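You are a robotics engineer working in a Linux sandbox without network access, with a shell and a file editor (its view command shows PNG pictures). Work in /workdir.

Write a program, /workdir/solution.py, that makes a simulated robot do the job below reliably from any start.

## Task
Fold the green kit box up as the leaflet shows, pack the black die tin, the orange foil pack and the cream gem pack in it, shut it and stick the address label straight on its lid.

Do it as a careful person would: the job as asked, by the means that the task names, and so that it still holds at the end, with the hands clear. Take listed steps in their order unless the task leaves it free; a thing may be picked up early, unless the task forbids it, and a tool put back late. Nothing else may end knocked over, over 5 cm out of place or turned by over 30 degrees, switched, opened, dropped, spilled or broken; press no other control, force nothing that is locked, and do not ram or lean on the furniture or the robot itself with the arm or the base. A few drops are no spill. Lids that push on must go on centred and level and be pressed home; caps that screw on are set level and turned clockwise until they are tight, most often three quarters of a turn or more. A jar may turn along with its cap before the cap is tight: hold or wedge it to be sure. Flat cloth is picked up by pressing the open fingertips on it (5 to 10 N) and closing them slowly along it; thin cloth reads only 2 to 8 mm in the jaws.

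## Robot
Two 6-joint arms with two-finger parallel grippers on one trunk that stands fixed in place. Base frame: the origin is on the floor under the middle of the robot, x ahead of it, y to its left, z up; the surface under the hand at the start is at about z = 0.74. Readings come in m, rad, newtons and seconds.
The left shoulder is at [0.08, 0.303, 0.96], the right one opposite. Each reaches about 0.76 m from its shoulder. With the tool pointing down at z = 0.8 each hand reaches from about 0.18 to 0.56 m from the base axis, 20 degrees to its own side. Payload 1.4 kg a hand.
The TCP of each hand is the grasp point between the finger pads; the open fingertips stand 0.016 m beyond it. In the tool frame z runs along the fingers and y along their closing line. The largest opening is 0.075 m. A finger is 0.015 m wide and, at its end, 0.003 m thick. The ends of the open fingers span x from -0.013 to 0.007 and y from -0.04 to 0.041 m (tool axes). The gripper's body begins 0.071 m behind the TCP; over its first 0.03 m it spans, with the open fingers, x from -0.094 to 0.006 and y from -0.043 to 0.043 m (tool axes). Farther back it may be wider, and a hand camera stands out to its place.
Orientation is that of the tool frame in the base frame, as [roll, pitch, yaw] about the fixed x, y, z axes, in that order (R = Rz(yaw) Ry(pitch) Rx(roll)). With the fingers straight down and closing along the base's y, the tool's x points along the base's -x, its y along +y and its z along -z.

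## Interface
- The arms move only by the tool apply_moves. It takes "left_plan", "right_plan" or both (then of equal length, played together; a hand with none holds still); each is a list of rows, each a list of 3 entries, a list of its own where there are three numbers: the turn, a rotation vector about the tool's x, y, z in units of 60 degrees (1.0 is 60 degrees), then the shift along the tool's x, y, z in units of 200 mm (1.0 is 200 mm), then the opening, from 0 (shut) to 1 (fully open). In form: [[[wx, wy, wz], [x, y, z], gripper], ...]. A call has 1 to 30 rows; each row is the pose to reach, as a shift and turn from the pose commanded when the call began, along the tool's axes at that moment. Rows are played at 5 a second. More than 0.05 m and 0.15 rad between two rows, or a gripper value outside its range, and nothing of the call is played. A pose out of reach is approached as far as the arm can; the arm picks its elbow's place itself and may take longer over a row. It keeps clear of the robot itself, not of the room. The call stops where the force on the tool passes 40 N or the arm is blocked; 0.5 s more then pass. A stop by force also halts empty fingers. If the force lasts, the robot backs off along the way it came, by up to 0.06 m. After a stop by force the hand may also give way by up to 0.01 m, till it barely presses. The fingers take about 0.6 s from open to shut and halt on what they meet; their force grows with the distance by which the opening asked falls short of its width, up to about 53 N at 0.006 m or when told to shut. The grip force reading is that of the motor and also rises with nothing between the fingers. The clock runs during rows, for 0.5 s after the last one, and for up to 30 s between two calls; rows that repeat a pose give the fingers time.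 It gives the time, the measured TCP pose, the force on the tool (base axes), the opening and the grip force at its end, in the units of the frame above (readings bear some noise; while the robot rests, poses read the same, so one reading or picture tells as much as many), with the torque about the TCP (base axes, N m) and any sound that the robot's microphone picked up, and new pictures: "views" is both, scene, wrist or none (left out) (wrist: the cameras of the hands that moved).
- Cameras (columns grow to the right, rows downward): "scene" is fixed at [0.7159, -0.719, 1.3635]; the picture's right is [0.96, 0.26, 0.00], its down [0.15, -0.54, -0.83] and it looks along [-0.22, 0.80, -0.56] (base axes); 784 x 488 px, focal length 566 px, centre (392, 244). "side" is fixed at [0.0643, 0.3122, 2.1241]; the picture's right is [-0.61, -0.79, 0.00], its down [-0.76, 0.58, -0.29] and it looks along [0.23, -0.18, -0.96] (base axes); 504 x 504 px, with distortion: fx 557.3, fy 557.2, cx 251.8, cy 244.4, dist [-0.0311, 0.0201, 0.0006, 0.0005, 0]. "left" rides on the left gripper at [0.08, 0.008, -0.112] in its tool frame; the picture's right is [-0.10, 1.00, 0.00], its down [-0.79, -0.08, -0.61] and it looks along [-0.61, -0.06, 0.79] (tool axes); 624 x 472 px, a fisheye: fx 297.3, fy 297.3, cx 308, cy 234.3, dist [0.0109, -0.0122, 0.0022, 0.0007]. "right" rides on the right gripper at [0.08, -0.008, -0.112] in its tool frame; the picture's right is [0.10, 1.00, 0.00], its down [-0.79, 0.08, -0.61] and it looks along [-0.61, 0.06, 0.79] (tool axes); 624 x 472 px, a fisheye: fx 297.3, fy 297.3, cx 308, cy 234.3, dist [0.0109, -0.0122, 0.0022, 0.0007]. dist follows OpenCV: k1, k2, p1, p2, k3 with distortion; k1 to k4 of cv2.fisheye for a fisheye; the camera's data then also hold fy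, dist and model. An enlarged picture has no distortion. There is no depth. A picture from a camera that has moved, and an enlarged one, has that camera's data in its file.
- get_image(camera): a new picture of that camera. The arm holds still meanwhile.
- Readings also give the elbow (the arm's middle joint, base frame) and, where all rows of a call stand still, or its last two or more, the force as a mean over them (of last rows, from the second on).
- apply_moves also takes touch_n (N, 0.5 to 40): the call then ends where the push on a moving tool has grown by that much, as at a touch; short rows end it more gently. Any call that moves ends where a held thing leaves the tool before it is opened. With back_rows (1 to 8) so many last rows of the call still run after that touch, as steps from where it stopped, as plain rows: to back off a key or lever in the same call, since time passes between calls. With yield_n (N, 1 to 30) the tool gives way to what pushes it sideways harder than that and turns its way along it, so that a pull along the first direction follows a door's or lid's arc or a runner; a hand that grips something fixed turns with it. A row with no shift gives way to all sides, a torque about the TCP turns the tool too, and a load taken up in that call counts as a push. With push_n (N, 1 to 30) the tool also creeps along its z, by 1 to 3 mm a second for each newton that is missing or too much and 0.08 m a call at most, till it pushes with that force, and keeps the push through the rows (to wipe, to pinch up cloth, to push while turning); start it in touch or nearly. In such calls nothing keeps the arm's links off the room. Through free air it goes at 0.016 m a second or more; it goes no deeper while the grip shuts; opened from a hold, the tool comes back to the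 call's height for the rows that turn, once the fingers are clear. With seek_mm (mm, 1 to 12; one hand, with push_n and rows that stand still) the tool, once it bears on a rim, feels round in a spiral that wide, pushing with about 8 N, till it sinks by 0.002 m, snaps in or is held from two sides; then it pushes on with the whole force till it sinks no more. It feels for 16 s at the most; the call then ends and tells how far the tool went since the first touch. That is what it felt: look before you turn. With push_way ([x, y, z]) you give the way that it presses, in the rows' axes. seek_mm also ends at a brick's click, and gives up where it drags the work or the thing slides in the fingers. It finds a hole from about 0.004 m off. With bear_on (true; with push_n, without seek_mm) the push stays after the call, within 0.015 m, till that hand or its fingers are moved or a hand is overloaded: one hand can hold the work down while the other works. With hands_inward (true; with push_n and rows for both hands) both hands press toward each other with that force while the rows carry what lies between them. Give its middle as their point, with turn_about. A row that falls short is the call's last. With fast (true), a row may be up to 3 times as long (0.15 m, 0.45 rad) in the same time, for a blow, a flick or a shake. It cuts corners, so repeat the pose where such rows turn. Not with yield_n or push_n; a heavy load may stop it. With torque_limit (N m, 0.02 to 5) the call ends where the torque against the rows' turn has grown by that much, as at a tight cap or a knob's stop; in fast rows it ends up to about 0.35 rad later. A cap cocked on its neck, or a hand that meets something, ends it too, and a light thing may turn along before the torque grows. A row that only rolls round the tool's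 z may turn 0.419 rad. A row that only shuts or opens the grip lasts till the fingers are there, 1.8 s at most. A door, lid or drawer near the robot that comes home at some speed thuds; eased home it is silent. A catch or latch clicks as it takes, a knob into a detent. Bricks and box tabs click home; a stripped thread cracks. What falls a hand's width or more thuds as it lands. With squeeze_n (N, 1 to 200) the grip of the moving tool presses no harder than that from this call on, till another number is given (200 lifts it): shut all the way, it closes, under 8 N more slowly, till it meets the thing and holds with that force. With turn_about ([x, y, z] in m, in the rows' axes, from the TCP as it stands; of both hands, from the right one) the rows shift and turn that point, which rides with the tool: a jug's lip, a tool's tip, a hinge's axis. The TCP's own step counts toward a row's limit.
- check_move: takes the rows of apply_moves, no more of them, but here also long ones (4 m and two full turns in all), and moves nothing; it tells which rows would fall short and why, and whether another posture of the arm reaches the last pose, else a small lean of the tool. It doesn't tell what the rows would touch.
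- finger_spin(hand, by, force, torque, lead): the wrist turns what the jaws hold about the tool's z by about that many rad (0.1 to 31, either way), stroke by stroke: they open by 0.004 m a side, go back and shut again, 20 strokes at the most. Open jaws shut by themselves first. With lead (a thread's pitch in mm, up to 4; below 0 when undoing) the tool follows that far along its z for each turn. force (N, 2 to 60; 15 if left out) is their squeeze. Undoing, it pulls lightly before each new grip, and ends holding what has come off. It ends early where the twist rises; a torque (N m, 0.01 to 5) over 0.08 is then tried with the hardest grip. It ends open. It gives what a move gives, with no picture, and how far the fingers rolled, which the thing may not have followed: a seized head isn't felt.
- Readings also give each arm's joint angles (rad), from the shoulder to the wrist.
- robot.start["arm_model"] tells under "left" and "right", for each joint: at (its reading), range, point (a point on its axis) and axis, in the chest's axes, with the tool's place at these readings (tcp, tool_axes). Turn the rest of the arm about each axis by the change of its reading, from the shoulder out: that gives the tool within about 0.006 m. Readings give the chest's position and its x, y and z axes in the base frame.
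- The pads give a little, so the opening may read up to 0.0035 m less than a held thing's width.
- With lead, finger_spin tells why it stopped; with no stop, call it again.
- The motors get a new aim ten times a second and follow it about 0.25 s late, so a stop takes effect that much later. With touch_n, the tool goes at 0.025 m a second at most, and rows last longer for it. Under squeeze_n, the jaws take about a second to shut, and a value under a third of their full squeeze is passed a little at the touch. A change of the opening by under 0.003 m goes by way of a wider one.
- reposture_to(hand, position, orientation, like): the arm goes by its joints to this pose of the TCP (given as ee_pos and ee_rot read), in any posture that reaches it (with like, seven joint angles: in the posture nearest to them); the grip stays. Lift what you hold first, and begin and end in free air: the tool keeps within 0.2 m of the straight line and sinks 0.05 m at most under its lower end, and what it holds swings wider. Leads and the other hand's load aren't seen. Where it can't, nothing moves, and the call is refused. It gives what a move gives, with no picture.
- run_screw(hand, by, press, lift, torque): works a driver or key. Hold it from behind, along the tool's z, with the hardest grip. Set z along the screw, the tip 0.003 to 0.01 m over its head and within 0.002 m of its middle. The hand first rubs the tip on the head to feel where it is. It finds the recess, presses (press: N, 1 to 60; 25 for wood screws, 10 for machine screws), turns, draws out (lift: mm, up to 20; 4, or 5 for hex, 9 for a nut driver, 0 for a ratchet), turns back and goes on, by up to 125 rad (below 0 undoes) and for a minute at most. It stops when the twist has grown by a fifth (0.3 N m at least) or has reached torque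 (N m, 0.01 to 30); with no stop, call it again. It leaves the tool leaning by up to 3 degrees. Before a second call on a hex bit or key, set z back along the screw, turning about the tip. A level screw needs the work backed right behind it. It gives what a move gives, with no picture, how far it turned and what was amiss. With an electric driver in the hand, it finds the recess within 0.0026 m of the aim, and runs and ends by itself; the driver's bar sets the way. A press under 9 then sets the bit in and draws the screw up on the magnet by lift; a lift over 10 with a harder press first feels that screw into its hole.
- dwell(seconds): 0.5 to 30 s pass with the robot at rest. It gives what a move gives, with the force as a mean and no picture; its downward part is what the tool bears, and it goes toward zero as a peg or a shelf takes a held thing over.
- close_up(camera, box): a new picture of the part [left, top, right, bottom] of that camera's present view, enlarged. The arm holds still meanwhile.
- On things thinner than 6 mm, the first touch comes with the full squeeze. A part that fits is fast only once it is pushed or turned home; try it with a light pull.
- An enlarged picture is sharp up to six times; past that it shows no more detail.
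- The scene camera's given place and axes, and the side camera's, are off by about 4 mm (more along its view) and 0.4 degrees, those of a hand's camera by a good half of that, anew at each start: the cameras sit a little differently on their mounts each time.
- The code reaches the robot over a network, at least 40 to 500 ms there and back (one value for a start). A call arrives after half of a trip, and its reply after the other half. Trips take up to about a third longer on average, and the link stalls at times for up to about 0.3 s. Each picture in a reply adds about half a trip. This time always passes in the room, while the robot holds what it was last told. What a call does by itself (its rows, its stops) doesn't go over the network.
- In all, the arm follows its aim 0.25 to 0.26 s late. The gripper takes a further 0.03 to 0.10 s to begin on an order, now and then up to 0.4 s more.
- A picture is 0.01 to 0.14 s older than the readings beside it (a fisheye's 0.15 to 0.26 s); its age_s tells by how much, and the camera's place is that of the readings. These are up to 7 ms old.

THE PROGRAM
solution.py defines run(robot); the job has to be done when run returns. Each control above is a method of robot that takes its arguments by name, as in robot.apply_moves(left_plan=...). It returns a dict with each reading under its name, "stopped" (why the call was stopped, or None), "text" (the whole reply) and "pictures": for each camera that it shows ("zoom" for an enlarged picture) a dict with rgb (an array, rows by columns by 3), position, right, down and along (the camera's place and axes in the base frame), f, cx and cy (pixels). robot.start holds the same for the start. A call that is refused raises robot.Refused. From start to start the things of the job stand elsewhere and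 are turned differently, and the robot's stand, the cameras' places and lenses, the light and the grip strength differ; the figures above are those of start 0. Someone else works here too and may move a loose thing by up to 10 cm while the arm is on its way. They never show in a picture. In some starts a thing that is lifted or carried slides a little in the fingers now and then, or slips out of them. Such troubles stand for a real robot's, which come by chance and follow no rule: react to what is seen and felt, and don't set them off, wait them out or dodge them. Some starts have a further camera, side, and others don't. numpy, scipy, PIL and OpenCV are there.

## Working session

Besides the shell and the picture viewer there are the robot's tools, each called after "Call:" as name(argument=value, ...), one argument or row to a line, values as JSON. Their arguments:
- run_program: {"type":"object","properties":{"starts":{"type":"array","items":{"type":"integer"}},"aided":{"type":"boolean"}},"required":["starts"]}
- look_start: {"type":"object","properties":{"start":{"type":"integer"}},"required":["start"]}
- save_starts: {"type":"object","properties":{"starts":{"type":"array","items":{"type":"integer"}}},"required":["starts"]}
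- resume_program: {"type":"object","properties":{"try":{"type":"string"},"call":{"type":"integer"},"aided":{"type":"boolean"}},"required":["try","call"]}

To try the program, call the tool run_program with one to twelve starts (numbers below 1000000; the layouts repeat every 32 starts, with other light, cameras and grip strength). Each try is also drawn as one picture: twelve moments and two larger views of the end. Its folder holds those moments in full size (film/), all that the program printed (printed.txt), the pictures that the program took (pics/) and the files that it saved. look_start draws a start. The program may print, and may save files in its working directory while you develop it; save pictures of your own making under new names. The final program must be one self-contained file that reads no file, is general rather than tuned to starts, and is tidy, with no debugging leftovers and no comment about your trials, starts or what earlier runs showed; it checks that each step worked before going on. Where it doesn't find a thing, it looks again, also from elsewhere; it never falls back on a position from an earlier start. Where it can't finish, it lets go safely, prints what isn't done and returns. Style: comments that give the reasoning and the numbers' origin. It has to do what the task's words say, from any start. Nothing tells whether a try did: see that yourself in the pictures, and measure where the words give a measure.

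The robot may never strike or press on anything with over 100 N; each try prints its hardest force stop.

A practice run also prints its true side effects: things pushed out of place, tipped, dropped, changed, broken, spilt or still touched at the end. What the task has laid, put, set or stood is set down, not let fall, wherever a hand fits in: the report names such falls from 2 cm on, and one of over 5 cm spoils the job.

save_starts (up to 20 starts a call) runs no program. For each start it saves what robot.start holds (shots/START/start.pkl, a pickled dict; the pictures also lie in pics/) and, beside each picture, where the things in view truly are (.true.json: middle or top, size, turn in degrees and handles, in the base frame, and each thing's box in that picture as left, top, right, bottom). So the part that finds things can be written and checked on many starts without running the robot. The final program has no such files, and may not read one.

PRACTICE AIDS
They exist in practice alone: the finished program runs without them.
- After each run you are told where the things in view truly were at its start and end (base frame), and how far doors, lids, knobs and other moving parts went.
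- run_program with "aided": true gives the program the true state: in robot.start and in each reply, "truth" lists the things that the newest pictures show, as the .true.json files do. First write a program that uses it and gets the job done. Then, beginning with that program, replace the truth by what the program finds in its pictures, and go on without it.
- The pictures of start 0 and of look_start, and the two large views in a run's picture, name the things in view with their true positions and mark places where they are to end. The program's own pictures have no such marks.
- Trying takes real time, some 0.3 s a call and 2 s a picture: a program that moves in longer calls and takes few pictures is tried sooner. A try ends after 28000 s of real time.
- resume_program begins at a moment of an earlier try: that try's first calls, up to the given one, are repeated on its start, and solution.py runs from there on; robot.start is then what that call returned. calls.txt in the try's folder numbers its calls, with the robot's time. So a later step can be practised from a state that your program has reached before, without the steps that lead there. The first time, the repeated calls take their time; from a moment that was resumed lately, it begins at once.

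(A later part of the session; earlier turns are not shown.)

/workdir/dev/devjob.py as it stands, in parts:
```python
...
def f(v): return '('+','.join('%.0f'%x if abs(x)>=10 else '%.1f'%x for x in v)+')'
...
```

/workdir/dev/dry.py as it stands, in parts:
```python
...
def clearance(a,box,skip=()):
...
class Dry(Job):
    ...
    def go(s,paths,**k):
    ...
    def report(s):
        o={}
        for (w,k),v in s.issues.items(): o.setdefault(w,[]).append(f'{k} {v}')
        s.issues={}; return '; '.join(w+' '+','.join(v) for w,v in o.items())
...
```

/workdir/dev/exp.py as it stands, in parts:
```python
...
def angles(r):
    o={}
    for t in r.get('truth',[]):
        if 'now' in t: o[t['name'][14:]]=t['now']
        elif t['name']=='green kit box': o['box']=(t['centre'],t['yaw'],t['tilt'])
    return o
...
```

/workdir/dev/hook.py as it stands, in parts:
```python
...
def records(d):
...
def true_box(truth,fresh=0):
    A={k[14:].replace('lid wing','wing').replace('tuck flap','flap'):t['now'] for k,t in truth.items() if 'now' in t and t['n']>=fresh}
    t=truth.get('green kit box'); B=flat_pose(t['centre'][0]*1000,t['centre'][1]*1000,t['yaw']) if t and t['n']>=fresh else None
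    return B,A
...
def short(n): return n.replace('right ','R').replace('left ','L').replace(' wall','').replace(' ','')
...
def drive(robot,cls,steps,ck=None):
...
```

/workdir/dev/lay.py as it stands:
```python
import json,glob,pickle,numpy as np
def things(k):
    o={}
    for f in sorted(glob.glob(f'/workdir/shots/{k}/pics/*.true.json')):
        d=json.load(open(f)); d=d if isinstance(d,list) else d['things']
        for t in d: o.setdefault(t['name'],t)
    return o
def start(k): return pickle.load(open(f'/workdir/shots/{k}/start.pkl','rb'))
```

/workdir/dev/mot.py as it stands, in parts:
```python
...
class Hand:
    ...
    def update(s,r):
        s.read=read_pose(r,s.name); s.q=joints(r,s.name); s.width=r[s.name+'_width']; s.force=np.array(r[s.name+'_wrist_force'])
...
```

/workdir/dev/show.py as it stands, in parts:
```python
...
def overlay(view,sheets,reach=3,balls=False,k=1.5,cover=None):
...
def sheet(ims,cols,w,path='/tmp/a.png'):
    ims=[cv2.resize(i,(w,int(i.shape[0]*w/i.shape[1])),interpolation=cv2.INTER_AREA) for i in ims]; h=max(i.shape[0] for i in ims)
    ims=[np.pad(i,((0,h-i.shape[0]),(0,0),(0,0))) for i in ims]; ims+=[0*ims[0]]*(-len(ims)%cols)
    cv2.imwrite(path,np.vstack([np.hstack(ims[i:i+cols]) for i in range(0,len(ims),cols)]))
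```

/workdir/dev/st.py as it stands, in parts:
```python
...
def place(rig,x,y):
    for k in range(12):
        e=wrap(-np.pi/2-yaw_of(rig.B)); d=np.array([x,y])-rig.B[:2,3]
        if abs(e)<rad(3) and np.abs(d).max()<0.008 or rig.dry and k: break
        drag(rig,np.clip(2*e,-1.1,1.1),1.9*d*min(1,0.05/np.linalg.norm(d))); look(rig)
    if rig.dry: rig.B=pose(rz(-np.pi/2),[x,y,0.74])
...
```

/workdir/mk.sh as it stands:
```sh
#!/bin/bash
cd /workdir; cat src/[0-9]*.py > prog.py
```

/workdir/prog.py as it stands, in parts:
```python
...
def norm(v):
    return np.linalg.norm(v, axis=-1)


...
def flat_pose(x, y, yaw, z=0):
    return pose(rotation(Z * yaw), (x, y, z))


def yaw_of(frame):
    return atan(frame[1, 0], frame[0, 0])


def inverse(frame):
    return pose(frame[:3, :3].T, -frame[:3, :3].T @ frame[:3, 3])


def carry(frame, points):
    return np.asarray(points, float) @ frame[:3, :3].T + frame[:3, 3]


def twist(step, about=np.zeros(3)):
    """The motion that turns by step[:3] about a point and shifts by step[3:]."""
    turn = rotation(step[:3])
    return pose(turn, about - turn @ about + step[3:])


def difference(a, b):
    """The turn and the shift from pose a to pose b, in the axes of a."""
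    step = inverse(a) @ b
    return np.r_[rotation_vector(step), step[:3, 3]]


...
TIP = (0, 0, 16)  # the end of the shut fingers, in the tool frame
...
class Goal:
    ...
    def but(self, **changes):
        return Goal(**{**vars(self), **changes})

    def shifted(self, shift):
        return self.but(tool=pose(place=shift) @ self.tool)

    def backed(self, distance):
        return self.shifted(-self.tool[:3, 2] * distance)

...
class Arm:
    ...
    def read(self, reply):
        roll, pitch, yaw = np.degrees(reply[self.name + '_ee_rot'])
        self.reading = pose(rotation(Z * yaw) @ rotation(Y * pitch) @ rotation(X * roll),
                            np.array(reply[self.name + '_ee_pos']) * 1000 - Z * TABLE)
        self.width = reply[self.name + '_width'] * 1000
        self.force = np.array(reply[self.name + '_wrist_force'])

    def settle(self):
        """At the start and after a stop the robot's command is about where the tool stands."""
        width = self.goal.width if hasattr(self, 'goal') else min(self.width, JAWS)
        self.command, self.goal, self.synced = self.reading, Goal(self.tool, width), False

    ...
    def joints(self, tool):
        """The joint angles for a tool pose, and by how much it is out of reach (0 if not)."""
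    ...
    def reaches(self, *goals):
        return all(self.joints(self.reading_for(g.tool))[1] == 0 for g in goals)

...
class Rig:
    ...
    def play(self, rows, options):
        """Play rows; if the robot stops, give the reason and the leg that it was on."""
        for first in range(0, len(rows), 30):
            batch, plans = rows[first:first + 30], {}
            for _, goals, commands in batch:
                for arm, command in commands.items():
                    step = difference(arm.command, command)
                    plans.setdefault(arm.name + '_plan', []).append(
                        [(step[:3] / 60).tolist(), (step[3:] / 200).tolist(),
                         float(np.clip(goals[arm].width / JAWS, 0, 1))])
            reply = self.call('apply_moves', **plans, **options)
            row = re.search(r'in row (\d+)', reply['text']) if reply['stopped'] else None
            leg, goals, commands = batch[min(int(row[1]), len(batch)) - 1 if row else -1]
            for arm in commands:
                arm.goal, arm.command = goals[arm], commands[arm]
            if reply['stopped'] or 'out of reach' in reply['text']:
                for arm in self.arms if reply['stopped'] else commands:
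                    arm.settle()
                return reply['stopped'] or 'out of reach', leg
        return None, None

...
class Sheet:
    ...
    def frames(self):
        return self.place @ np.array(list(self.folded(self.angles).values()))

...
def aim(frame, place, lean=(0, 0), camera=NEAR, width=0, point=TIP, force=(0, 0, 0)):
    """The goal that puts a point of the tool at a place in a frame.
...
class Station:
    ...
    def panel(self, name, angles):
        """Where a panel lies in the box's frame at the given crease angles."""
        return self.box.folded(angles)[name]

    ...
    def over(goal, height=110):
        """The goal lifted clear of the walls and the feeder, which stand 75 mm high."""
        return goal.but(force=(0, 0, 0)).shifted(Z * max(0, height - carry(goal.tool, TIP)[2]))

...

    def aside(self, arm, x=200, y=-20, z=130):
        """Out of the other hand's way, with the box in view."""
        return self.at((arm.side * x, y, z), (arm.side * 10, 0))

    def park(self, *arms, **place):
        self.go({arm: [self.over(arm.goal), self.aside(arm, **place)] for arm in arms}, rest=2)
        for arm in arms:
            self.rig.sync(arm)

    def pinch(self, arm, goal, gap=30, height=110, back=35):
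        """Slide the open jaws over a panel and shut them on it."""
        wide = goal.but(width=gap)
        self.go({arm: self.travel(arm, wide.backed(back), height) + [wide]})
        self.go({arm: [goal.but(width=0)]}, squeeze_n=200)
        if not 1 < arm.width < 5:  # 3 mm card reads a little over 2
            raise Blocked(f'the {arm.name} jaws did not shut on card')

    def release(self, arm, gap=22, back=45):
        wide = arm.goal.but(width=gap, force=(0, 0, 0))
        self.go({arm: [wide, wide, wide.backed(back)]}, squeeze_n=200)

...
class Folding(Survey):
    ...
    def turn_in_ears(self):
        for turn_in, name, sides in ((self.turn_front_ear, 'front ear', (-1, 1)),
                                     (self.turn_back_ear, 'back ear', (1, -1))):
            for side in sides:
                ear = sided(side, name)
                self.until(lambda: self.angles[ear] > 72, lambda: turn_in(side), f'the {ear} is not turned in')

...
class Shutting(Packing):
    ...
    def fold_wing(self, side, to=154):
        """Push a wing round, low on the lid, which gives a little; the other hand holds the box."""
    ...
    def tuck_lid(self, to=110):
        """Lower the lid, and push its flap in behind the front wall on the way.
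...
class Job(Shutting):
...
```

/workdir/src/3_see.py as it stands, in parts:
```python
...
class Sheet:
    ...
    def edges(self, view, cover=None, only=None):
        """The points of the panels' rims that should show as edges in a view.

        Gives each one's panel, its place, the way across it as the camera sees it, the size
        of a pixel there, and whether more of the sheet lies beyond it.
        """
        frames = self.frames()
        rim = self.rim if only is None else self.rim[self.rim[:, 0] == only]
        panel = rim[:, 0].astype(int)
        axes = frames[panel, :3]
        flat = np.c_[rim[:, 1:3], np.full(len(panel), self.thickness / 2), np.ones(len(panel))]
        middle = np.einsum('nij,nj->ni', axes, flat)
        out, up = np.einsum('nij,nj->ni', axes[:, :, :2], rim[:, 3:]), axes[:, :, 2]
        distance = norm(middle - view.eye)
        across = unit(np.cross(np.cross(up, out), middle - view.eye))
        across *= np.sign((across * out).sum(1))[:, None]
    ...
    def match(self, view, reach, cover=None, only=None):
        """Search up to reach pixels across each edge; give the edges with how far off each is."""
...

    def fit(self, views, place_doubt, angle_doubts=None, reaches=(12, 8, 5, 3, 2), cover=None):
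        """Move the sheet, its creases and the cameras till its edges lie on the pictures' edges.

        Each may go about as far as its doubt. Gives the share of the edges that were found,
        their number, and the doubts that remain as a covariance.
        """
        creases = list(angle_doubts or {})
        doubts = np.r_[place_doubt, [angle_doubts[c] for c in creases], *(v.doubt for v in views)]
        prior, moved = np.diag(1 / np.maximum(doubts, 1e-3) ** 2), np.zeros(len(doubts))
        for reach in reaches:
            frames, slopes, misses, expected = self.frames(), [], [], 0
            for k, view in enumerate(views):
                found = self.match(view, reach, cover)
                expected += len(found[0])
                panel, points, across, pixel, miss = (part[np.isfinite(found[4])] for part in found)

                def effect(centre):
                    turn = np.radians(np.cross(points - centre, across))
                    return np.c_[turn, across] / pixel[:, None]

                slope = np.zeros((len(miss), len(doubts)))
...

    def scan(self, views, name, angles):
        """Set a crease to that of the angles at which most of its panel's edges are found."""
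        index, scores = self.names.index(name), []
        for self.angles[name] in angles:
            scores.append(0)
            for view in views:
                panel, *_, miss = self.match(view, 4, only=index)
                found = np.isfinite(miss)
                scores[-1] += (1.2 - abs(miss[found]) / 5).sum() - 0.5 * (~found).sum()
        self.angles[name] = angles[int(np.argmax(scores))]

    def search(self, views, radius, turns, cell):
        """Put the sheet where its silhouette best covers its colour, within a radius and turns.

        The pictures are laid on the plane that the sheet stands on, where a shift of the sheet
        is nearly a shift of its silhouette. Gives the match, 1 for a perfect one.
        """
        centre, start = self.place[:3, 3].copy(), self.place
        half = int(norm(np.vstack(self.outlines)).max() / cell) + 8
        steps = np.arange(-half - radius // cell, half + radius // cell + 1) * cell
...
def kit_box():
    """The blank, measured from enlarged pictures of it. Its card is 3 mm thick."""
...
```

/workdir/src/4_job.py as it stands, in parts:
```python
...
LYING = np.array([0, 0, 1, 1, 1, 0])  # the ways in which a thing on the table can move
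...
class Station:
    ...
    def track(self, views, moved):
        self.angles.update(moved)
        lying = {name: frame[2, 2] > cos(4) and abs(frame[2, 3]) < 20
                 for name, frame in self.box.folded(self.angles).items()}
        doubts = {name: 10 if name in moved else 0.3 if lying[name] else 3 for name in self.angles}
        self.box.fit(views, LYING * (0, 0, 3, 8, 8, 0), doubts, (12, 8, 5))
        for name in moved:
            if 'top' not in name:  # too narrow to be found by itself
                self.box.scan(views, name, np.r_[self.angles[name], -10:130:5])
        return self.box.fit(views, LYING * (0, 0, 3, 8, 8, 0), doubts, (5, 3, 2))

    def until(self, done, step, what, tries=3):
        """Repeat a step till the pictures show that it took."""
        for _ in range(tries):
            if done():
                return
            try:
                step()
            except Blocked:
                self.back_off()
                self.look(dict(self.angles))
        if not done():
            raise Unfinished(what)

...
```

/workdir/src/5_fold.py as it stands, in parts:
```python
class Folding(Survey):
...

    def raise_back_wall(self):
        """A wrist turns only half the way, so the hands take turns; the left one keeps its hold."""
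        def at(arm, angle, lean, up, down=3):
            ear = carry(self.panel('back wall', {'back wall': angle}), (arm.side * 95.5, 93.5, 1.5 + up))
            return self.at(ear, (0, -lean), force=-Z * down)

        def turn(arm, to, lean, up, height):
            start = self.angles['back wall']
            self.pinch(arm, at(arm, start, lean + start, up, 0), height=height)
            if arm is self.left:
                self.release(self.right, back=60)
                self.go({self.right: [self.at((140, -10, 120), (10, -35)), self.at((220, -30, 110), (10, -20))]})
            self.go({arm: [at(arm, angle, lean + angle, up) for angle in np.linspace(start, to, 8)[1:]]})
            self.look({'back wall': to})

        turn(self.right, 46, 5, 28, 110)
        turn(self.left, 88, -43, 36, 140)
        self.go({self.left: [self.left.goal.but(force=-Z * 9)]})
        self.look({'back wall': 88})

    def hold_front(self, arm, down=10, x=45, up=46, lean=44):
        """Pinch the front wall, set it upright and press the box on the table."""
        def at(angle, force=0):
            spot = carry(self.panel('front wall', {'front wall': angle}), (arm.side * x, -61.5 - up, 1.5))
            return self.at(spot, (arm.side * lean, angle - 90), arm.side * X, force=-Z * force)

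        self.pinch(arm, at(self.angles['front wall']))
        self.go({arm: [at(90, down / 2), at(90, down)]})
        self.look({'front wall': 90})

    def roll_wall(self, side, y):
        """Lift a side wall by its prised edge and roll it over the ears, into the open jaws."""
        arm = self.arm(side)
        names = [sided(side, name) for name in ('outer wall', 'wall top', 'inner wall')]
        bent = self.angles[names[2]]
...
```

```bash
cd /workdir; sed -n '/== place_blank/,$p' runs/059_start0/log.txt | cut -c1-170 | grep -v "^  \. .* hold_down"
```

```text
== place_blank call 86 t 115
  . 87 prise R (170,-0,17) e(-0.6,-0.8,1.4) r1 F(-0,-0,2) w74.0
  . 88 prise R (208,-0,1.5) e(2.6,-1.6,-3.1) r1 F(-2,2,18) w74.0
  . 89 prise R (208,-0,1.5) e(2.4,-1.9,-3.2) r1 F(0,1,17) w63.6
  . 90 prise R (178,-0,3) e(-4.3,1.4,-3.6) r1 F(13,-15,25) w63.2
  . 91 prise R (178,0,73) e(1.5,0.6,-0.6) r0 F(-4,4,-1) w75.0
 look 95 0.94 740 (387,90,-89) err (-1.7,14,-1.8) Rinner 14/14
  . 96 prise R (91,90,17) e(0.6,-0.9,3) r0 F(1,-0,3) w64.4
  . 97 prise R (124,90,1.5) e(4.2,-7.2,-5.5) r2 F(1,-3,22) w64.3
  . 98 prise R (124,90,1.5) e(4.4,-7.3,-5.4) r2 F(1,-2,21) w55.1
  . 99 prise R (97,90,3) e(-6.2,3.4,1.8) r4 F(-1,-2,28) w53.7
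  . 100 prise R (97,90,73) e(0.6,0.5,-0.2) r0 F(-5,6,0) w74.6
 look 104 0.94 752 (387,88,-89) err (-1.8,14,-2.6) Rbackear 11/9
  . 105 prise L (-170,-0,17) e(0.2,-0.1,1.9) r0 F(-0,0,2) w74.5
  . 106 prise L (-208,-0,1.5) e(0.6,1,-2.6) r0 F(0,-1,18) w74.1
  . 107 prise L (-208,-0,1.5) e(-0.1,1.3,-2.3) r0 F(-2,1,18) w67.5
  . 108 prise L (-174,-0,3) e(1.4,1.3,-3.3) r1 F(-4,0,17) w63.1
  . 109 prise L (-174,-0,73) e(-0.1,2,-0.6) r0 F(1,3,-1) w75.0
 look 113 0.93 747 (387,88,-89) err (-1.9,15,-2.5) Linner 14/14
  . 114 prise L (-91,90,17) e(-0.2,-0.3,1.3) r0 F(-0,-1,2) w64.4
  . 115 prise L (-124,90,1.5) e(-0.5,-5.9,-3.3) r1 F(-0,-2,22) w64.3
  . 116 prise L (-124,90,1.5) e(-1.6,-5.7,-3.5) r1 F(-2,-3,22) w55.4
  . 117 prise L (-97,90,3) e(1.1,-4.7,-3.3) r1 F(-2,-2,23) w54.1
  . 118 prise L (-97,90,73) e(0.8,0.7,-1.9) r1 F(-0,1,-2) w75.0
 look 122 0.94 770 (388,89,-89) err (-1.8,15,-2.1) Lbackear 11/12
== prise_sides call 122 t 180
  . 123 prise L (-40,-59,17) e(-0.2,-0.2,0.3) r1 F(1,0,1) w75.0
  . 124 prise L (-40,-97,1.5) e(-0.2,-2.8,-1.8) r1 F(-1,-2,21) w74.8
  ! 125 ['stopped in row 1 (left hand): the force on the tool passed its limit at 40 N (the readings are from after the stop); the commanded pose is now the measured one'
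  STOP prise 1091 Blocked('stopped in row 1 (left hand): the force on the tool passed its limit at 40 N (the readings are from after the stop); the commanded pose is no
  . 125 prise L (-40,-97,1.5) e(-0.4,-0.7,-0.5) r1 F(-1,-1,4) w71.7
  . 126 release L (-42,-100,41) e(-0.7,-0.3,-0.3) r0 F(1,0,-1) w71.7
 look 132 0.93 771 (387,89,-89) err (-1.8,15,-2.9) front -0/? back -0/? lid 0/? flap 0/? Rfrontear 1/0 Rbackear 11/9 Router -1/0 Rwalltop -0/-0 Rinner 16/14 Rwing 1/? Lfr
  . 133 prise L (-40,-59,17) e(0.7,-0,0.5) r1 F(1,0,1) w75.0
  . 134 prise L (-40,-97,1.5) e(0.8,-3,-1.6) r1 F(-0,-1,21) w75.0
  . 135 prise L (-40,-97,1.5) e(1.1,-2.1,-1.4) r1 F(-1,1,18) w67.8
  . 136 prise L (-40,-63,3) e(1,0.1,-2.5) r0 F(-1,-2,18) w65.5
  . 137 prise L (-40,-63,73) e(0.5,0.5,0.8) r1 F(1,4,-1) w75.0
 look 141 0.91 749 (385,89,-89) err (-1.6,14,-2.5) front 5/?
  . 142 prise L (-40,-59,17) e(-0,0,1.7) r0 F(-1,1,2) w75.0
  . 143 prise L (-40,-97,1.5) e(0.1,-3.2,-1.3) r1 F(0,-1,20) w74.8
  . 144 prise L (-40,-97,1.5) e(-0.3,-2.9,-1.5) r0 F(-1,-1,21) w67.0
  . 145 prise L (-40,-64,3) e(0.1,1.3,-2.7) r1 F(-2,-2,20) w65.3
  . 146 prise L (-40,-64,73) e(0.7,-2,-2.1) r0 F(2,4,-1) w75.0
 look 150 0.93 752 (384,89,-88) err (-1.3,15,-2.2) front 14/?
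  . 153 fold_over L (-40,-139,16) e(0.3,-1.7,2.1) r0 F(-1,0,1) w0.0
  . 154 fold_over L (-40,-123,3.5) e(-0.1,-6.7,-0.5) r1 F(-1,-6,2) w0.0
  . 155 fold_over L (-40,-21,39) e(-3.9,-7.3,-4.6) r2 F(-1,-6,2) w0.0
  . 157 fold_over L (-40,-90,103) e(-0.3,-1.3,-1.9) r1 F(-0,1,-3) w0.0
 look 161 0.81 832 (390,89,-92) err (-1.7,16,-1.0) front 78/?
== raise_front_wall call 161 t 262
  . 162 pinch R (62,-70,43) e(-1.1,2.1,1) r0 F(3,-3,1) w29.8
  . 163 pinch R (62,-70,43) e(-1.1,2.5,1.1) r0 F(1,-1,1) w2.6
  . 164 turn_front_ear L (-138,-98,37) e(1.5,0.8,2.3) r0 F(-0,1,2) w0.0
  . 165 turn_front_ear L (-60,-45,48) e(0,-5.9,-0.5) r1 F(-1,4,-1) w0.0
  . 166 turn_front_ear L (-223,-71,42) e(-0.4,-1.7,0.4) r0 F(2,-2,1) w0.0
  . 167 release R (84,-79,81) e(-1.2,1.4,-2.5) r1 F(-4,2,-1) w21.4
 look 171 0.80 873 (395,87,-93) err (-1.8,16,-1.8) Lfrontear 88/87
  . 172 pinch L (-62,-70,43) e(0.3,-1.2,1.3) r0 F(-2,-2,1) w29.8
  . 173 pinch L (-62,-70,43) e(0.6,-0.3,0.8) r0 F(0,0,1) w2.6
  . 174 turn_front_ear R (138,-98,37) e(0.4,-2.7,0.7) r0 F(0,-0,2) w0.0
  . 175 turn_front_ear R (60,-44,48) e(1.3,-4.4,0.5) r1 F(3,-1,1) w0.0
  . 176 turn_front_ear R (223,-71,42) e(0.5,-0.8,-1.4) r1 F(-2,3,-2) w0.0
  . 177 release L (-84,-78,81) e(-0.3,-0.4,-1.2) r0 F(1,0,-3) w21.4
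 look 181 0.81 907 (399,90,-92) err (-1.7,15,-2.3) Rfrontear 82/81
  . 184 fold_over R (160,90,16) e(0.3,0.2,-0.5) r1 F(1,-1,1) w0.0
  . 185 fold_over R (144,90,2.5) e(2.7,-0.4,0.3) r0 F(2,-3,3) w0.0
  . 186 fold_over R (56,90,21) e(-0.2,1.1,0.2) r0 F(-2,4,0) w0.0
  . 187 fold_over R (118,90,92) e(1.1,-0.6,-3.6) r1 F(1,-3,-1) w0.0
 look 191 0.85 1071 (399,90,-92) err (-1.8,15,-2.1) Rbackear 77/77
  . 194 fold_over L (-160,90,16) e(1.5,-0.3,2.1) r1 F(1,-5,2) w0.0
  . 195 fold_over L (-144,90,2.5) e(-2,-1.9,-1.5) r1 F(-5,6,-1) w0.0
  . 196 fold_over L (-56,90,21) e(0.1,-0.6,0.2) r0 F(-1,2,1) w0.0
  . 197 fold_over L (-118,90,92) e(-1.1,0.9,-2.3) r1 F(-0,1,-1) w0.0
 look 201 0.84 1156 (398,89,-92) err (-1.7,15,-2.5) Lbackear 78/78
== turn_in_ears call 201 t 334
  . 202 pinch R (95,94,29) e(-0.3,-0.5,1.3) r3 F(3,-6,-1) w30.4
  . 203 pinch R (95,94,29) e(0.4,-1.7,0.7) r2 F(5,-6,0) w2.0
  . 204 turn R (95,64,44) e(3.1,-2.2,-3.2) r1 F(-2,5,1) w2.0
 look 207 0.17 192 (403,95,-91) err (3.4,24,-22) back 65/32 lid -9/? flap -3/? Rbackear 80/85 Rinner 19/14 Rwing 4/0 Lfrontear 90/87 Lwing -6/?
  . 208 pinch L (-95,43,46) e(0.5,-2.7,-1) r0 F(-1,-5,1) w30.4
  . 209 pinch L (-95,43,46) e(2.4,-2.8,-2.4) r1 F(2,2,0) w2.0
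  . 210 release R (102,11,82) e(0.6,-0.4,-1.5) r0 F(-4,3,-2) w22.1
  . 211 turn R (220,-30,110) e(0.3,-0.4,0.2) r1 F(2,-3,-2) w0.0
  . 212 turn L (-95,27,35) e(-0.1,-3.9,-2.8) r1 F(-1,2,3) w2.0
 look 215 0.32 428 (401,96,-91) err (-2.9,13,-2.8) front 76/76 back 76/59 lid -5/? Rfrontear 83/? Rinner 20/14 Lfrontear 90/87 Lbackear 82/89 Linner 22/14 Lwing -12/1
  . 216 raise_back_wall L (-95,28,35) e(-0.5,-14,-9.6) r3 F(-0,3,0) w2.0
 look 219 0.39 480 (391,98,-90) err (-3.5,11,-3.2) front 71/76 back 75/61 lid 8/? Rbackear 83/? Rinner 19/14 Lfrontear 93/87 Lbackear 81/88 Linner 23/14 Lwing -13/1
  . 220 roll_wall R (247,-12,34) e(-0,1.3,-0.3) r0 F(-0,-0,3) w0.0
  . 221 roll_wall R (234,-12,21) e(3.3,-2.1,-1.5) r1 F(2,-3,3) w0.0
  . 222 roll_wall R (189,-12,102) e(0.3,-4.1,-2.2) r1 F(0,4,-2) w0.0
  . 223 roll_wall R (90,-12,97) e(-5,-0.6,2.3) r1 F(4,-3,3) w0.0
  . 224 roll_wall R (92,-12,89) e(-5.5,-7.4,-2.5) r2 F(3,-2,4) w25.0
  . 225 roll_wall R (82,-12,81) e(4.3,-6.6,-6.6) r2 F(3,1,10) w25.2
  . 226 roll_wall R (79,-12,68) e(-3.2,-5,1.5) r2 F(2,-2,15) w24.1
  . 227 roll_wall R (57,-12,55) e(-3.9,-3.9,8) r2 F(8,-4,19) w42.3
  ! 228 ['stopped in row 3 (right hand): the held thing left the tool; the commanded pose is now the measured one']
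  . 229 roll_wall R (73,-12,31) e(-11,4.2,6.2) r3 F(-2,-2,15) w29.8
  . 230 squeeze_wall R (95,-12,26) e(-18,9.5,12) r5 F(-3,-3,20) w29.2
  . 231 squeeze_wall R (95,-12,19) e(-15,5.6,11) r4 F(2,-5,30) w29.8
  . 232 release R (95,-36,74) e(-1.2,0,-3.1) r0 F(-3,2,-2) w29.6
  . 233 square_front R (75,-82,55) e(1.2,-0.2,0.1) r1 F(0,0,2) w0.0
  . 234 square_front R (75,-63,55) e(0.8,4.8,1.5) r1 F(3,-4,0) w0.0
  . 235 square_front R (75,-80,100) e(-0.1,0.8,-3.6) r0 F(1,-0,-2) w0.0
  . 236 seat_wall R (90,-8,79) e(4.3,-9.2,-0.1) r3 F(-3,-2,1) w0.0
  ! 237 ['right hand out of reach, approached as far as the arm can: row 2 (row 2: the arm would meet the other arm; short by 0.003 m and 0.0 rad)']
  STOP seat_wall 1292 Blocked('out of reach')
  . 237 seat_wall R (90,-8,72) e(4.1,-9.1,2.3) r2 F(1,-3,4) w0.0
FAILED Blocked('out of reach') ['lock_right:1308', 'lock_wall:1300', 'seat_wall:1292', 'go:24', 'go:796', 'go:386']
== failed call 237 t 380
```

```bash
cd /workdir; grep -h -A2 "turned\|held" runs/03[345]_start5/log.txt | cut -c1-220 | head -12
python - <<'E'
p='src/3_see.py'; s=open(p).read()
s=s.replace("rim = self.rim if only is None else self.rim[self.rim[:, 0] == only]","rim = self.rim if only is None else self.rim[only[self.rim[:, 0].astype(int)]]")
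s=s.replace("reaches=(12, 8, 5, 3, 2), cover=None):","reaches=(12, 8, 5, 3, 2), cover=None, only=None):").replace("found = self.match(view, reach, cover)","found = self.match(view, reach, cover, only)")
a=s.index("    def scan(self"); b=s.index("    def search(self")
s=s[:a]+'''    def scan(self, views, name, angles, only):
        """Set a crease to that of the angles at which most edges of the given panels are found."""
        scores = []
        for self.angles[name] in angles:
            misses = np.concatenate([self.match(view, 7, only=only)[4] for view in views])
            scores.append(np.nan_to_num(0.7 - abs(misses) / 10, nan=-0.5).sum())
        self.angles[name] = angles[int(np.argmax(scores))]

    def riding(self, creases):
        """Which panels move with any of these creases."""
        return self.moves[[self.names.index(name) for name in creases]].any(0)

'''+s[b:]
open(p,'w').write(s)
p='src/4_job.py'; s=open(p).read()
a=s.index("        self.box.fit(views, LYING * (0, 0, 3, 8, 8, 0), doubts, (12, 8, 5))"); b=s.index("    def until(")
s=s[:a]+'''        # First the place, from the panels that have not moved; then crease by crease outward.
        box, loose = self.box, LYING * (0, 0, 3, 8, 8, 0)
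        unknown = [name for name in box.names if name in moved and 'top' not in name]
        box.fit(views, loose, reaches=(14, 8, 5), only=~box.riding(unknown))
        while unknown:
            name = unknown.pop(0)
            box.scan(views, name, np.r_[self.angles[name], -8:126:4], box.riding([name]) & ~box.riding(unknown))
        return box.fit(views, loose, doubts, (8, 5, 3, 2))

'''+s[b:]
open(p,'w').write(s)
E
./mk.sh
cat > dev/v_track.py <<'E'
import sys; sys.path[:0]=['/workdir','/workdir/dev']
from devjob import *
from show import *
def jobat(r):
    j=Job.__new__(Job); j.box=kit_box(); j.angles=j.box.angles; j.box.place=r['place']; j.angles.update(r['angles']); return j
if __name__=='__main__':
    ns=[int(x) for x in sys.argv[2:]]; ims=[]; prev=None
    for r in records(sys.argv[1]):
        if r['tag']!='track' or ns and r['n'] not in ns: continue
        j=jobat(r)
        if prev and ns and r['n']-prev[1]<12: j.box.place=prev[0].box.place; j.angles.update(prev[0].angles)
        old=dict(j.angles); t=time.time(); q=j.track(r['views'],r['moved']); prev=j,r['n']; B,A=true_box(r['truth'],r['n']-2)
        print(r['n'],'%.1fs %.2f %d'%(time.time()-t,*q[:2]),f([*j.box.place[:2,3],yaw_of(j.box.place)]),'err',f(difference(B,j.box.place)[2:5]) if B is not None else '',' '.join('%s %.0f/%s'%(short(k),v,'%.0f'%A[k] if k in A else '?') for k,v in j.angles.items() if (k in r['moved'] and len(r['moved'])<9) or abs(v-old[k])>2.5 or abs(v-A.get(k,v))>3))
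        ims+=[overlay(v,[j.box]) for v in r['views']]
    if ns: sheet(ims,3,620)
E
python dev/v_track.py runs/059_start0 201 207 215
```

```text
turned r goal [96. 64. 44.] err [-2.1  1.4  0.5] rot [0.1 0.3 0.1] F [-0. -1.  7.] w 2.1
  ang {'box': ([0.387, 0.002, 0.741], -93.0, 0), 'right back ear': 89.9, 'back wall': 42.5}
pinched l goal [-96.  61.  50.] err [ 0.3 -1.6  0.7] rot [-0.2  0.1  0.1] F [-0.  0.  1.] w 2.1
turned l goal [-96.  27.  35.] err [-0.7 -0.9 -0.1] rot [-0.7 -0.1  0.2] F [-1. -1.  7.] w 2.1
  ang {'box': ([0.387, 0.002, 0.741], -93.0, 0), 'left back ear': 90.0, 'back wall': 87.8}
held l goal [-96.  27.  35.] err [-0.5 -2.2 -1.7] rot [-0.6 -0.3 -0.1] F [-0. -1. 10.] w 2.1
  ang {'box': ([0.387, 0.002, 0.741], -93.0, 0)}
== checkpoint raised call 106 t 245.9
201 0.3s 0.84 1156 (398,89,-92) err (-1.7,15,-2.6) Lbackear 78/78
207 0.3s 0.23 235 (417,91,-92) err (2.4,28,-8.5) back 52/32 lid -3/? flap -4/? Rbackear 80/85
215 0.3s 0.33 427 (401,96,-91) err (-2.6,13,-2.2) back 72/59 Rwing 0/? Lbackear 77/89 Linner 20/14
```

View /tmp/a.png

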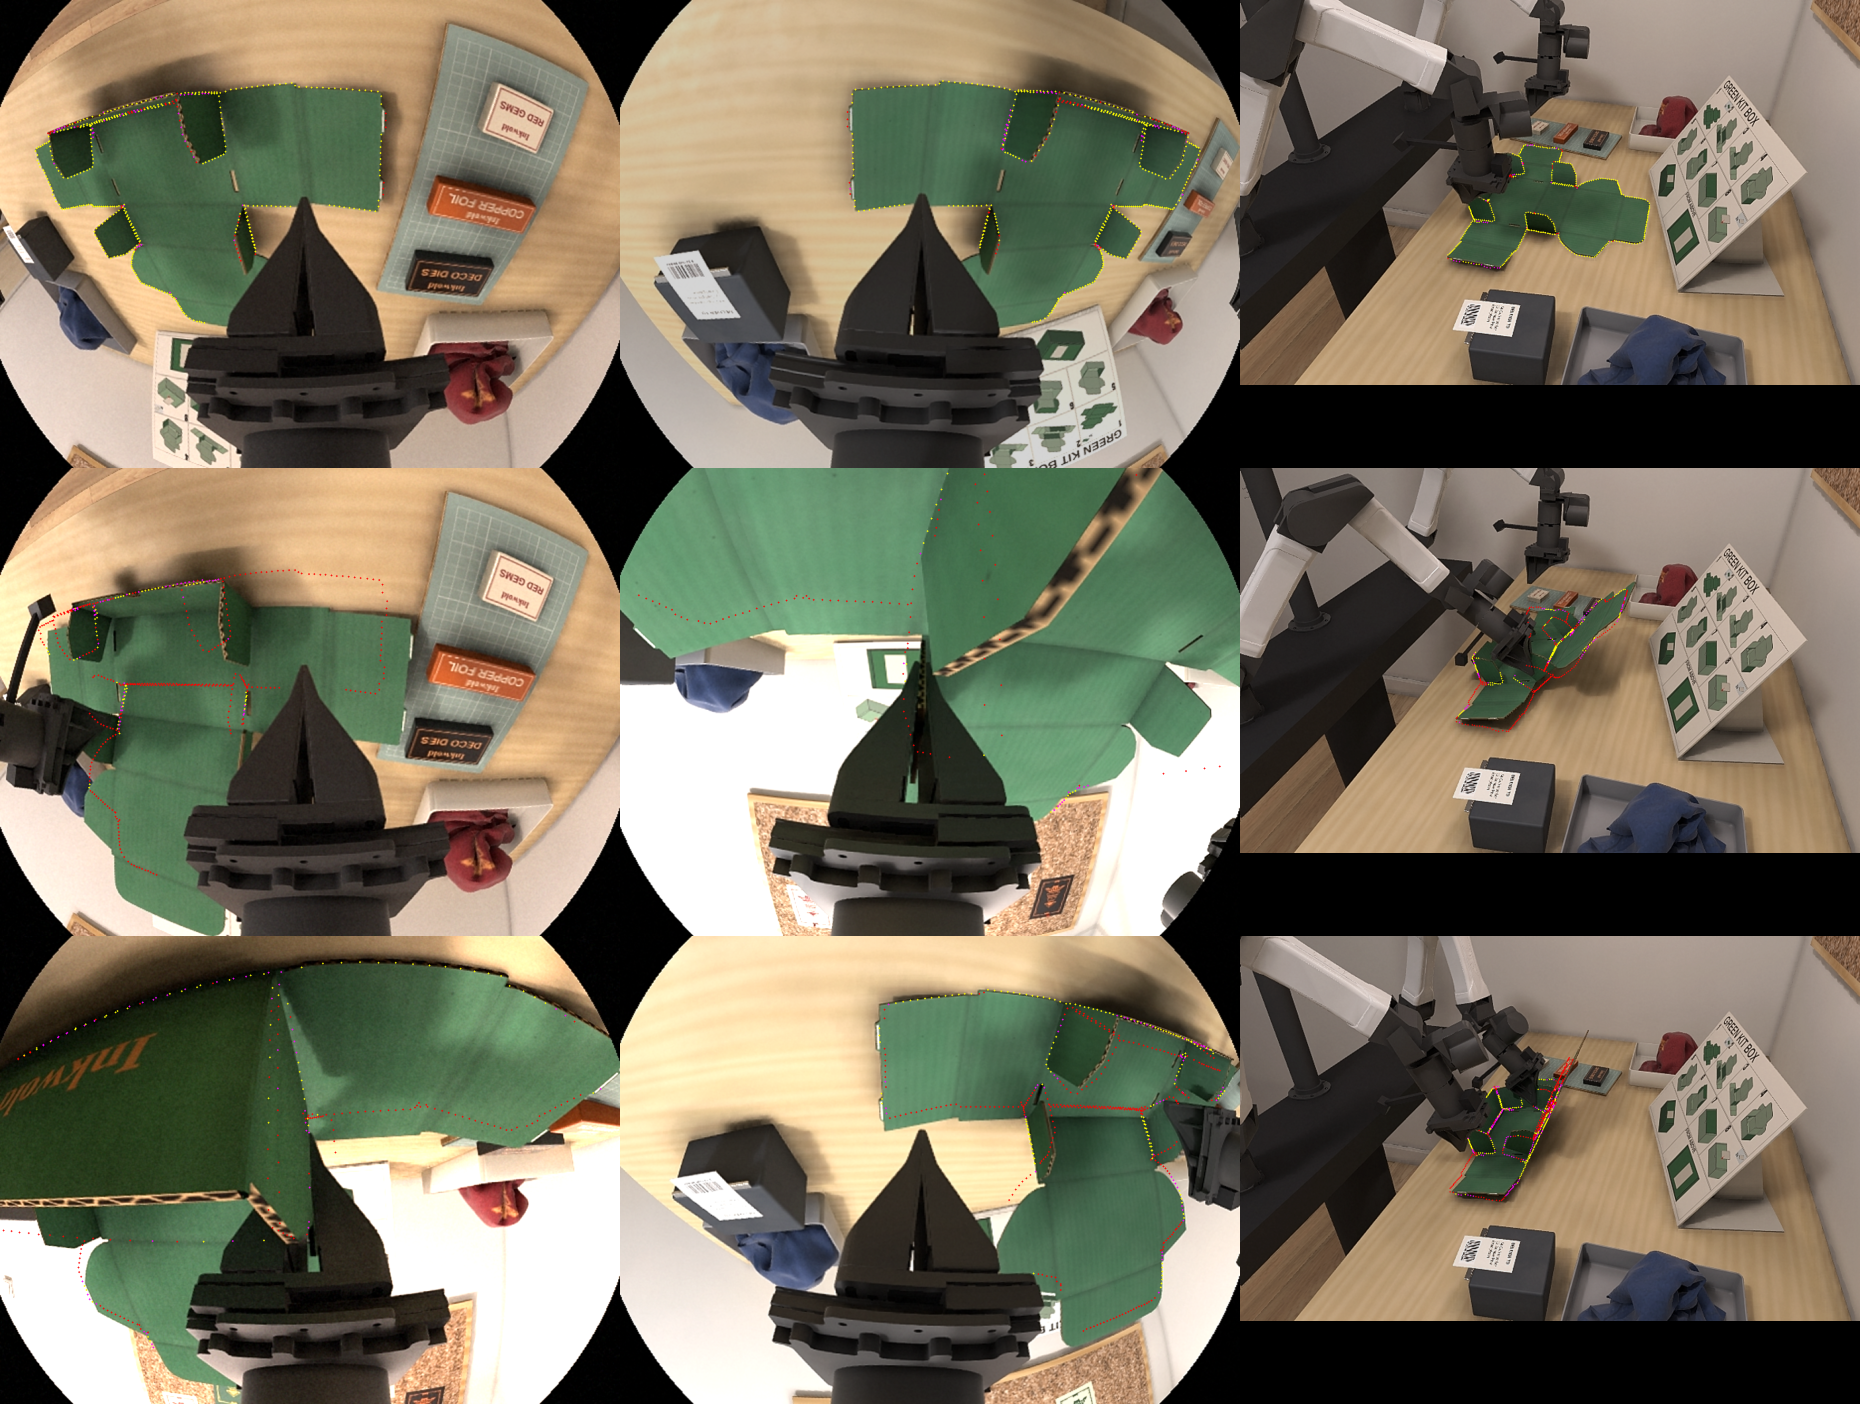

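```bash
cd /workdir; cat > /tmp/c.py <<'E'
import sys; sys.path[:0]=['/workdir','/workdir/dev']
from v_track import *
for r in records('runs/059_start0'):
    if r['n'] in(201,207,215):
        print(r['n'],[(short(k[14:]),np.array(t['centre'])*1000-[0,0,740],t.get('tilt',t.get('now'))) for k,t in r['truth'].items() if 'green' in k and 'centre' in t and t['n']>r['n']-3 and any(w in k+'$' for w in('box$','back','outer','lid$'))])
    if r['n']==207:
        j=jobat(r); j.angles['back wall']=32; V=r['views']; B=j.box.place
        j.box.place=B@twist(np.r_[14,0,0,0,0,0],np.array([0,-61.5,0])); print(j.box.fit(V,np.r_[5,5,5,10,10,10],{k:5 for k in j.angles},(20,14,8,5,3,2))[:2],difference(B,j.box.place),j.angles['back wall'],j.angles['right back ear'])
        a=r['arms'][1]; F=j.box.frames()[j.box.names.index('right back ear')]; print('tip on ear',carry(inverse(F)@a.tool,TIP),(inverse(F)@a.tool)[:3,:3].round(2).tolist())
E
python /tmp/c.py
```

```text
201 [('', array([401., 104.,   2.]), 0), ('Louter', array([401., 237.,   2.]), 0.1), ('Rbackear', array([495.,   2.,  28.]), 76.9), ('Lbackear', array([496., 204.,  28.]), 77.5), ('Router', array([400., -29.,   2.]), 0.1)]
207 [('', array([427., 118.,  19.]), 16), ('Rbackear', array([481.,  17.,  79.]), 85.4), ('back', array([509., 113.,  62.]), 32.0), ('Router', array([418., -14.,  19.]), 0.2)]
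(0.5160680529300568, 546) [16.6 -2.1 -2.2 -5.9 20.3  0.8] 30.38878319907306 78.61836264762755
tip on ear [118.2  69.4   1.7] [[-0.07, -0.14, -0.99], [-1.0, 0.0, 0.07], [-0.01, 0.99, -0.14]]
215 [('', array([403., 109.,  11.]), 9), ('Louter', array([400., 242.,  12.]), 0.6), ('back', array([477., 111.,  54.]), 59.4), ('Lbackear', array([448., 206.,  62.]), 89.3)]
```

```bash
cd /workdir; cat > /tmp/c.py <<'E'
import sys; sys.path[:0]=['/workdir','/workdir/dev']
from dry import *
j=Dry(390,0); j.angles.update({'front wall':76,'left front ear':85,'right front ear':85,'left back ear':80,'right back ear':80})
arm=j.right
for v,u,l0 in ((32,28,5),(32,28,-5),(44,28,0),(32,38,0),(24,36,-5),(36,32,-43),(24,40,-43),(20,40,-35)):
    o=''
    for a in ((0,20,30,36,42,46,50,54) if l0>-20 else (40,46,60,70,80,88)):
        g=j.at(carry(j.panel('back wall',{'back wall':a}),(95.5,61.5+v,1.5+u)),(0,-(l0+a))); arm.reading=g.tool; arm.width=3; j.angles['back wall']=a
        c=clearance(arm,j.box,('back ear',)); k=min(c,key=c.get); o+=f' {a}:{c[k]:.0f}{k[0][0]}/{short(k[1])[:7]}'+('!%.0f'%arm.joints(g.tool)[1] if arm.joints(g.tool)[1] else '')
    print((v,u,l0),o)
E
python /tmp/c.py
```

```text
(32, 28, 5)  0:58c/Rfronte 20:36c/Rfronte 30:14c/front 36:6c/front 42:1c/front 46:4c/front 50:7c/front 54:6c/front
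(32, 28, -5)  0:58f/table!0 20:46c/Rfronte 30:40c/front 36:26c/front 42:16c/front 46:11c/front 50:8c/front 54:8c/front
(44, 28, 0)  0:62f/table 20:46c/Rfronte 30:33c/Rfronte 36:18c/front 42:8c/front 46:4c/front 50:1c/front 54:3c/front
(32, 38, 0)  0:66c/Rfronte 20:45c/Rfronte 30:36c/front 36:25c/front 42:17c/front 46:14c/front 50:13c/front 54:20c/Rfronte
(24, 36, -5)  0:66f/table 20:45c/Rfronte 30:42c/front 36:32c/front 42:24c/front 46:19c/front 50:15c/front 54:19f/Rfronte
(36, 32, -43)  40:59c/Rfronte 46:50c/Rfronte 60:42c/front 70:40f/Rfronte 80:23f/Rfronte 88:9f/Rfronte
(24, 40, -43)  40:52c/Rfronte 46:46c/Rfronte 60:41f/Rfronte 70:26f/Rfronte 80:9f/Rfronte 88:0f/Rfronte
(20, 40, -35)  40:46c/Rfronte 46:44c/front 60:32f/Rfronte 70:16f/Rfronte 80:1f/Rfronte 88:0f/Rfronte
```

```bash
cd /workdir; python - <<'E'
p='src/5_fold.py'; s=open(p).read()
a=s.index("    def raise_back_wall(self):"); b=s.index("    def hold_front(")
s=s[:a]+'''    def raise_back_wall(self):
        """Turn the wall by its ears, with the hand turning as the wall does.

        Past 45 degrees of lean a hand's camera meets the front wall, so the hands take turns.
        The left one keeps its hold, since this crease cannot be folded over.
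        """
        def at(arm, angle, lag, down=3):
            spot = (arm.side * 95.5, 89.5 if arm is self.right else 95.5, 37)
            return self.at(carry(self.panel('back wall', {'back wall': angle}), spot), (0, lag - angle),
                           force=-Z * down)

        def take(arm, most, height):
            angle = self.angles['back wall']
            lag = next((lag for lag in np.arange(most, most - 16, -2)
                        if arm.reaches(at(arm, angle, lag), at(arm, angle, lag).backed(35))), most - 16)
            self.pinch(arm, at(arm, angle, lag, 0), height=height)
            return lag

        def turn(arm, lag, to):
            self.go({arm: [at(arm, angle, lag) for angle in np.linspace(self.angles['back wall'], to, 8)[1:]]})
            self.look({'back wall': to})

        if self.angles['back wall'] < 38:
            lag = take(self.right, self.angles['back wall'] + 6, 110)
            turn(self.right, lag, min(50, 43 + lag))
        lag = take(self.left, 43, 140)
        if self.right.goal.force.any():
            self.release(self.right, back=60)
            self.go({self.right: [self.at((140, -10, 120), (10, -35)), self.at((220, -30, 110), (10, -20))]})
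        turn(self.left, lag, 88)
        self.go({self.left: [self.left.goal.but(force=-Z * 9)]})
        self.look({'back wall': 88})

'''+s[b:]
open(p,'w').write(s)
E
./mk.sh; cat > /tmp/c.py <<'E'
import sys; sys.path[:0]=['/workdir','/workdir/dev']
from dry import *
class D(Dry):
    worst={'front wall':77,'left front ear':74,'right front ear':74,'left back ear':74,'right back ear':74}
    def look(s,moved=None):
        s.angles.update({k:(s.worst.get(k,v) if v<86 else v) if v>60 else v for k,v in (moved or {}).items()})
for name,skip in dict(prise=('inner','top','outer','back','front'),fold_over=('back ear','front wall'),turn_front_ear=('front',),raise_back_wall=('back','lid','wing','flap'),roll_wall=('inner','top','outer'),squeeze_wall=('inner','top','outer'),hold_front=('front wall',),seat_wall=('inner','top','outer'),square_front=('front wall',),fold_flap=('lid','flap'),fold_wing=('wing','front wall'),tuck_lid=('lid','flap','wing')).items():
    def wrapm(name=name,skip=skip):
        def m(s,*a,**k):
            old=s.skip; s.skip=skip; r=getattr(Dry,name)(s,*a,**k); s.skip=old; return r
        return m
    setattr(D,name,wrapm())
j=D(390,0); j.skip=()
for st in 'prise_sides,raise_front_wall,turn_in_ears,lock_right,lock_left,fold_flap'.split(','): getattr(j,st)(); print(st,j.report())
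j.fold_wing(-1); j.fold_wing(1); print(j.report()); j.tuck_lid(); print(j.report())
for xy in ((410,100),(410,-110),(370,100)):
    j=D(*xy); j.angles.update(j.worst); j.raise_back_wall(); print(xy,j.report())
E
cp /tmp/c.py dev/v_clear.py; python /tmp/c.py
```

```text
prise_sides 
raise_front_wall 
turn_in_ears turn_front_ear:13 shelf l 152,shelf r 152; turn_front_ear:14 shelf l 160,shelf r 160
lock_right roll_wall:37 r tip/Rfrontear 0,r finger/Rfrontear 0; squeeze_wall:5 r tip/Rfrontear 0,r finger/Rfrontear 0; squeeze_wall:6 r tip/Rfrontear 4,r finger/Rfrontear 0; squeeze_wall:7 r tip/Rfrontear 0,r finger/Rfrontear 0; seat_wall:5 gap 12; seat_wall:8 gap 11; lock_wall:6 gap 9,r body/flap 0; lock_wall:7 l tip/Lbackear 0
lock_left roll_wall:37 l tip/Lfrontear 0,l finger/Lfrontear 0; squeeze_wall:5 l tip/Lfrontear 0,l finger/Lfrontear 0; squeeze_wall:6 l tip/Lfrontear 0,l finger/Lfrontear 0; squeeze_wall:7 l tip/Lfrontear 0,l finger/Lfrontear 0; seat_wall:5 gap 10; lock_wall:6 l body/flap 3
fold_flap fold_flap:14 l body/Lwing 2,l tip/Lwing 0,l finger/Lwing 0; fold_flap:15 l tip/Lwing 0,l finger/Lwing 0,l body/Lwing 2; fold_flap:22 l body/Lwing 2

tuck_lid:25 l tip/Lwalltop 0,l tip/Linner 2,l tip/Louter 2; tuck_lid:29 l tip/Louter 2,l tip/Lwalltop 0,l tip/Linner 1,gap 8; tuck_lid:32 l tip/Louter 2,l tip/Lwalltop 0,l tip/Linner 1
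(410, 100) take:4 lean r 4,lean l 4; turn:1 l finger/Lfrontear 4; raise_back_wall:30 l finger/Lfrontear 4
(410, -110) take:4 lean l 4; turn:1 l finger/Lfrontear 4; raise_back_wall:30 l finger/Lfrontear 4
(370, 100) take:4 lean r 3
```

```bash
cd /workdir; grep -h "out of reach" runs/*/log.txt runs/*/printed.txt | grep -o "hand out of reach.*" | cut -c1-260 | sort | uniq | shuf -n 6 --random-source=prog.py
python - <<'E'
p='src/4_job.py'; s=open(p).read()
s=s.replace("def aside(self, arm, x=200, y=-20, z=130):","def aside(self, arm, x=205, y=-35, z=130):")
s=s.replace('''        self.go({arm: [self.over(arm.goal), self.aside(arm, **place)] for arm in arms}, rest=2)
''','''        paths = {}
        for arm in arms:  # the hand turns only once it is out beside the lid
            high, end = self.over(arm.goal), self.aside(arm, **place)
            paths[arm] = [high, high.shifted(0.8 * (carry(end.tool, TIP) - carry(high.tool, TIP))), end]
        self.go(paths, rest=1)
''')
open(p,'w').write(s)
p='src/2_arm.py'; s=open(p).read()
s=s.replace('''            if reply['stopped'] or 'out of reach' in reply['text']:
                for arm in self.arms if reply['stopped'] else commands:
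                    arm.settle()
                return reply['stopped'] or 'out of reach', leg
''','''            if reply['stopped']:
                for arm in self.arms:
                    arm.settle()
                return reply['stopped'], leg
            # The robot keeps clear of itself by falling short of a row. A little does no harm.
            for arm in commands:
                short = re.search(arm.name + ' hand out of reach.*', reply['text'])
                if short and re.search(rf'\\b{len(batch)}\\b[^.\\d]', short[0]):
                    arm.command, arm.synced = arm.reading, False
                    if norm(difference(arm.tool, arm.goal.tool)[3:]) > 15:
                        arm.settle()
                        return short[0], leg
''')
open(p,'w').write(s)
E
./mk.sh; python dev/v_clear.py | grep -o "lock_wall:6[^;]*"
cat > solution.py <<'E'
import sys; sys.path[:0]=['/workdir','/workdir/dev']
from devjob import *
class D(Dev):
    def probe(s):
        a=s.right
        for y in (-20,-150,-300):
            o=''
            for z in (-30,0,30,60,100,140,200):
                lo,hi=180,330
                for _ in range(5):
                    x=(lo+hi)/2; g=aim(flat_pose(x,y,-90),(0,0,z+0.),(0,0)); d=difference(a.command,g.tool)
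                    r=s.rig.robot.robot.check_move(right_plan=[[(d[:3]/60).tolist(),(d[3:]/200).tolist(),0.]])
                    if "robot's body" in r['text']: lo=x
                    else: hi=x
                o+=f' z{z}:{hi:.0f}'
            print('tip y',y,o)
def run(robot): drive(robot,D,['lock_right','lock_left','probe'],'/workdir/runs/059_start0/turn_in_ears.pkl')
E
```

```text
hand out of reach, approached as far as the arm can: row 6 (row 6: the arm would meet the other arm; short by 0.006 m and 0.0 rad)']
hand out of reach, approached as far as the arm can: row 1 (row 1: the arm would meet the robot's body; short by 0.028 m and 0.017 rad)"]
hand out of reach, approached as far as the arm can: row 1 (row 1: the arm would meet the other arm; short by 0.038 m and 0.0 rad)']
hand out of reach, approached as far as the arm can: row 2 (row 2: the arm would meet the robot's body; short by 0.007 m and 0.0 rad)"]
hand out of reach, approached as far as the arm can: row 1 (row 1: the arm would meet the robot's body; short by 0.021 m and 0.0 rad)"]
hand out of reach, approached as far as the arm can: row 1 (row 1: the arm would meet the robot's body; short by 0.028 m and 0.0 rad)"]
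lock_wall:6 gap 9
```

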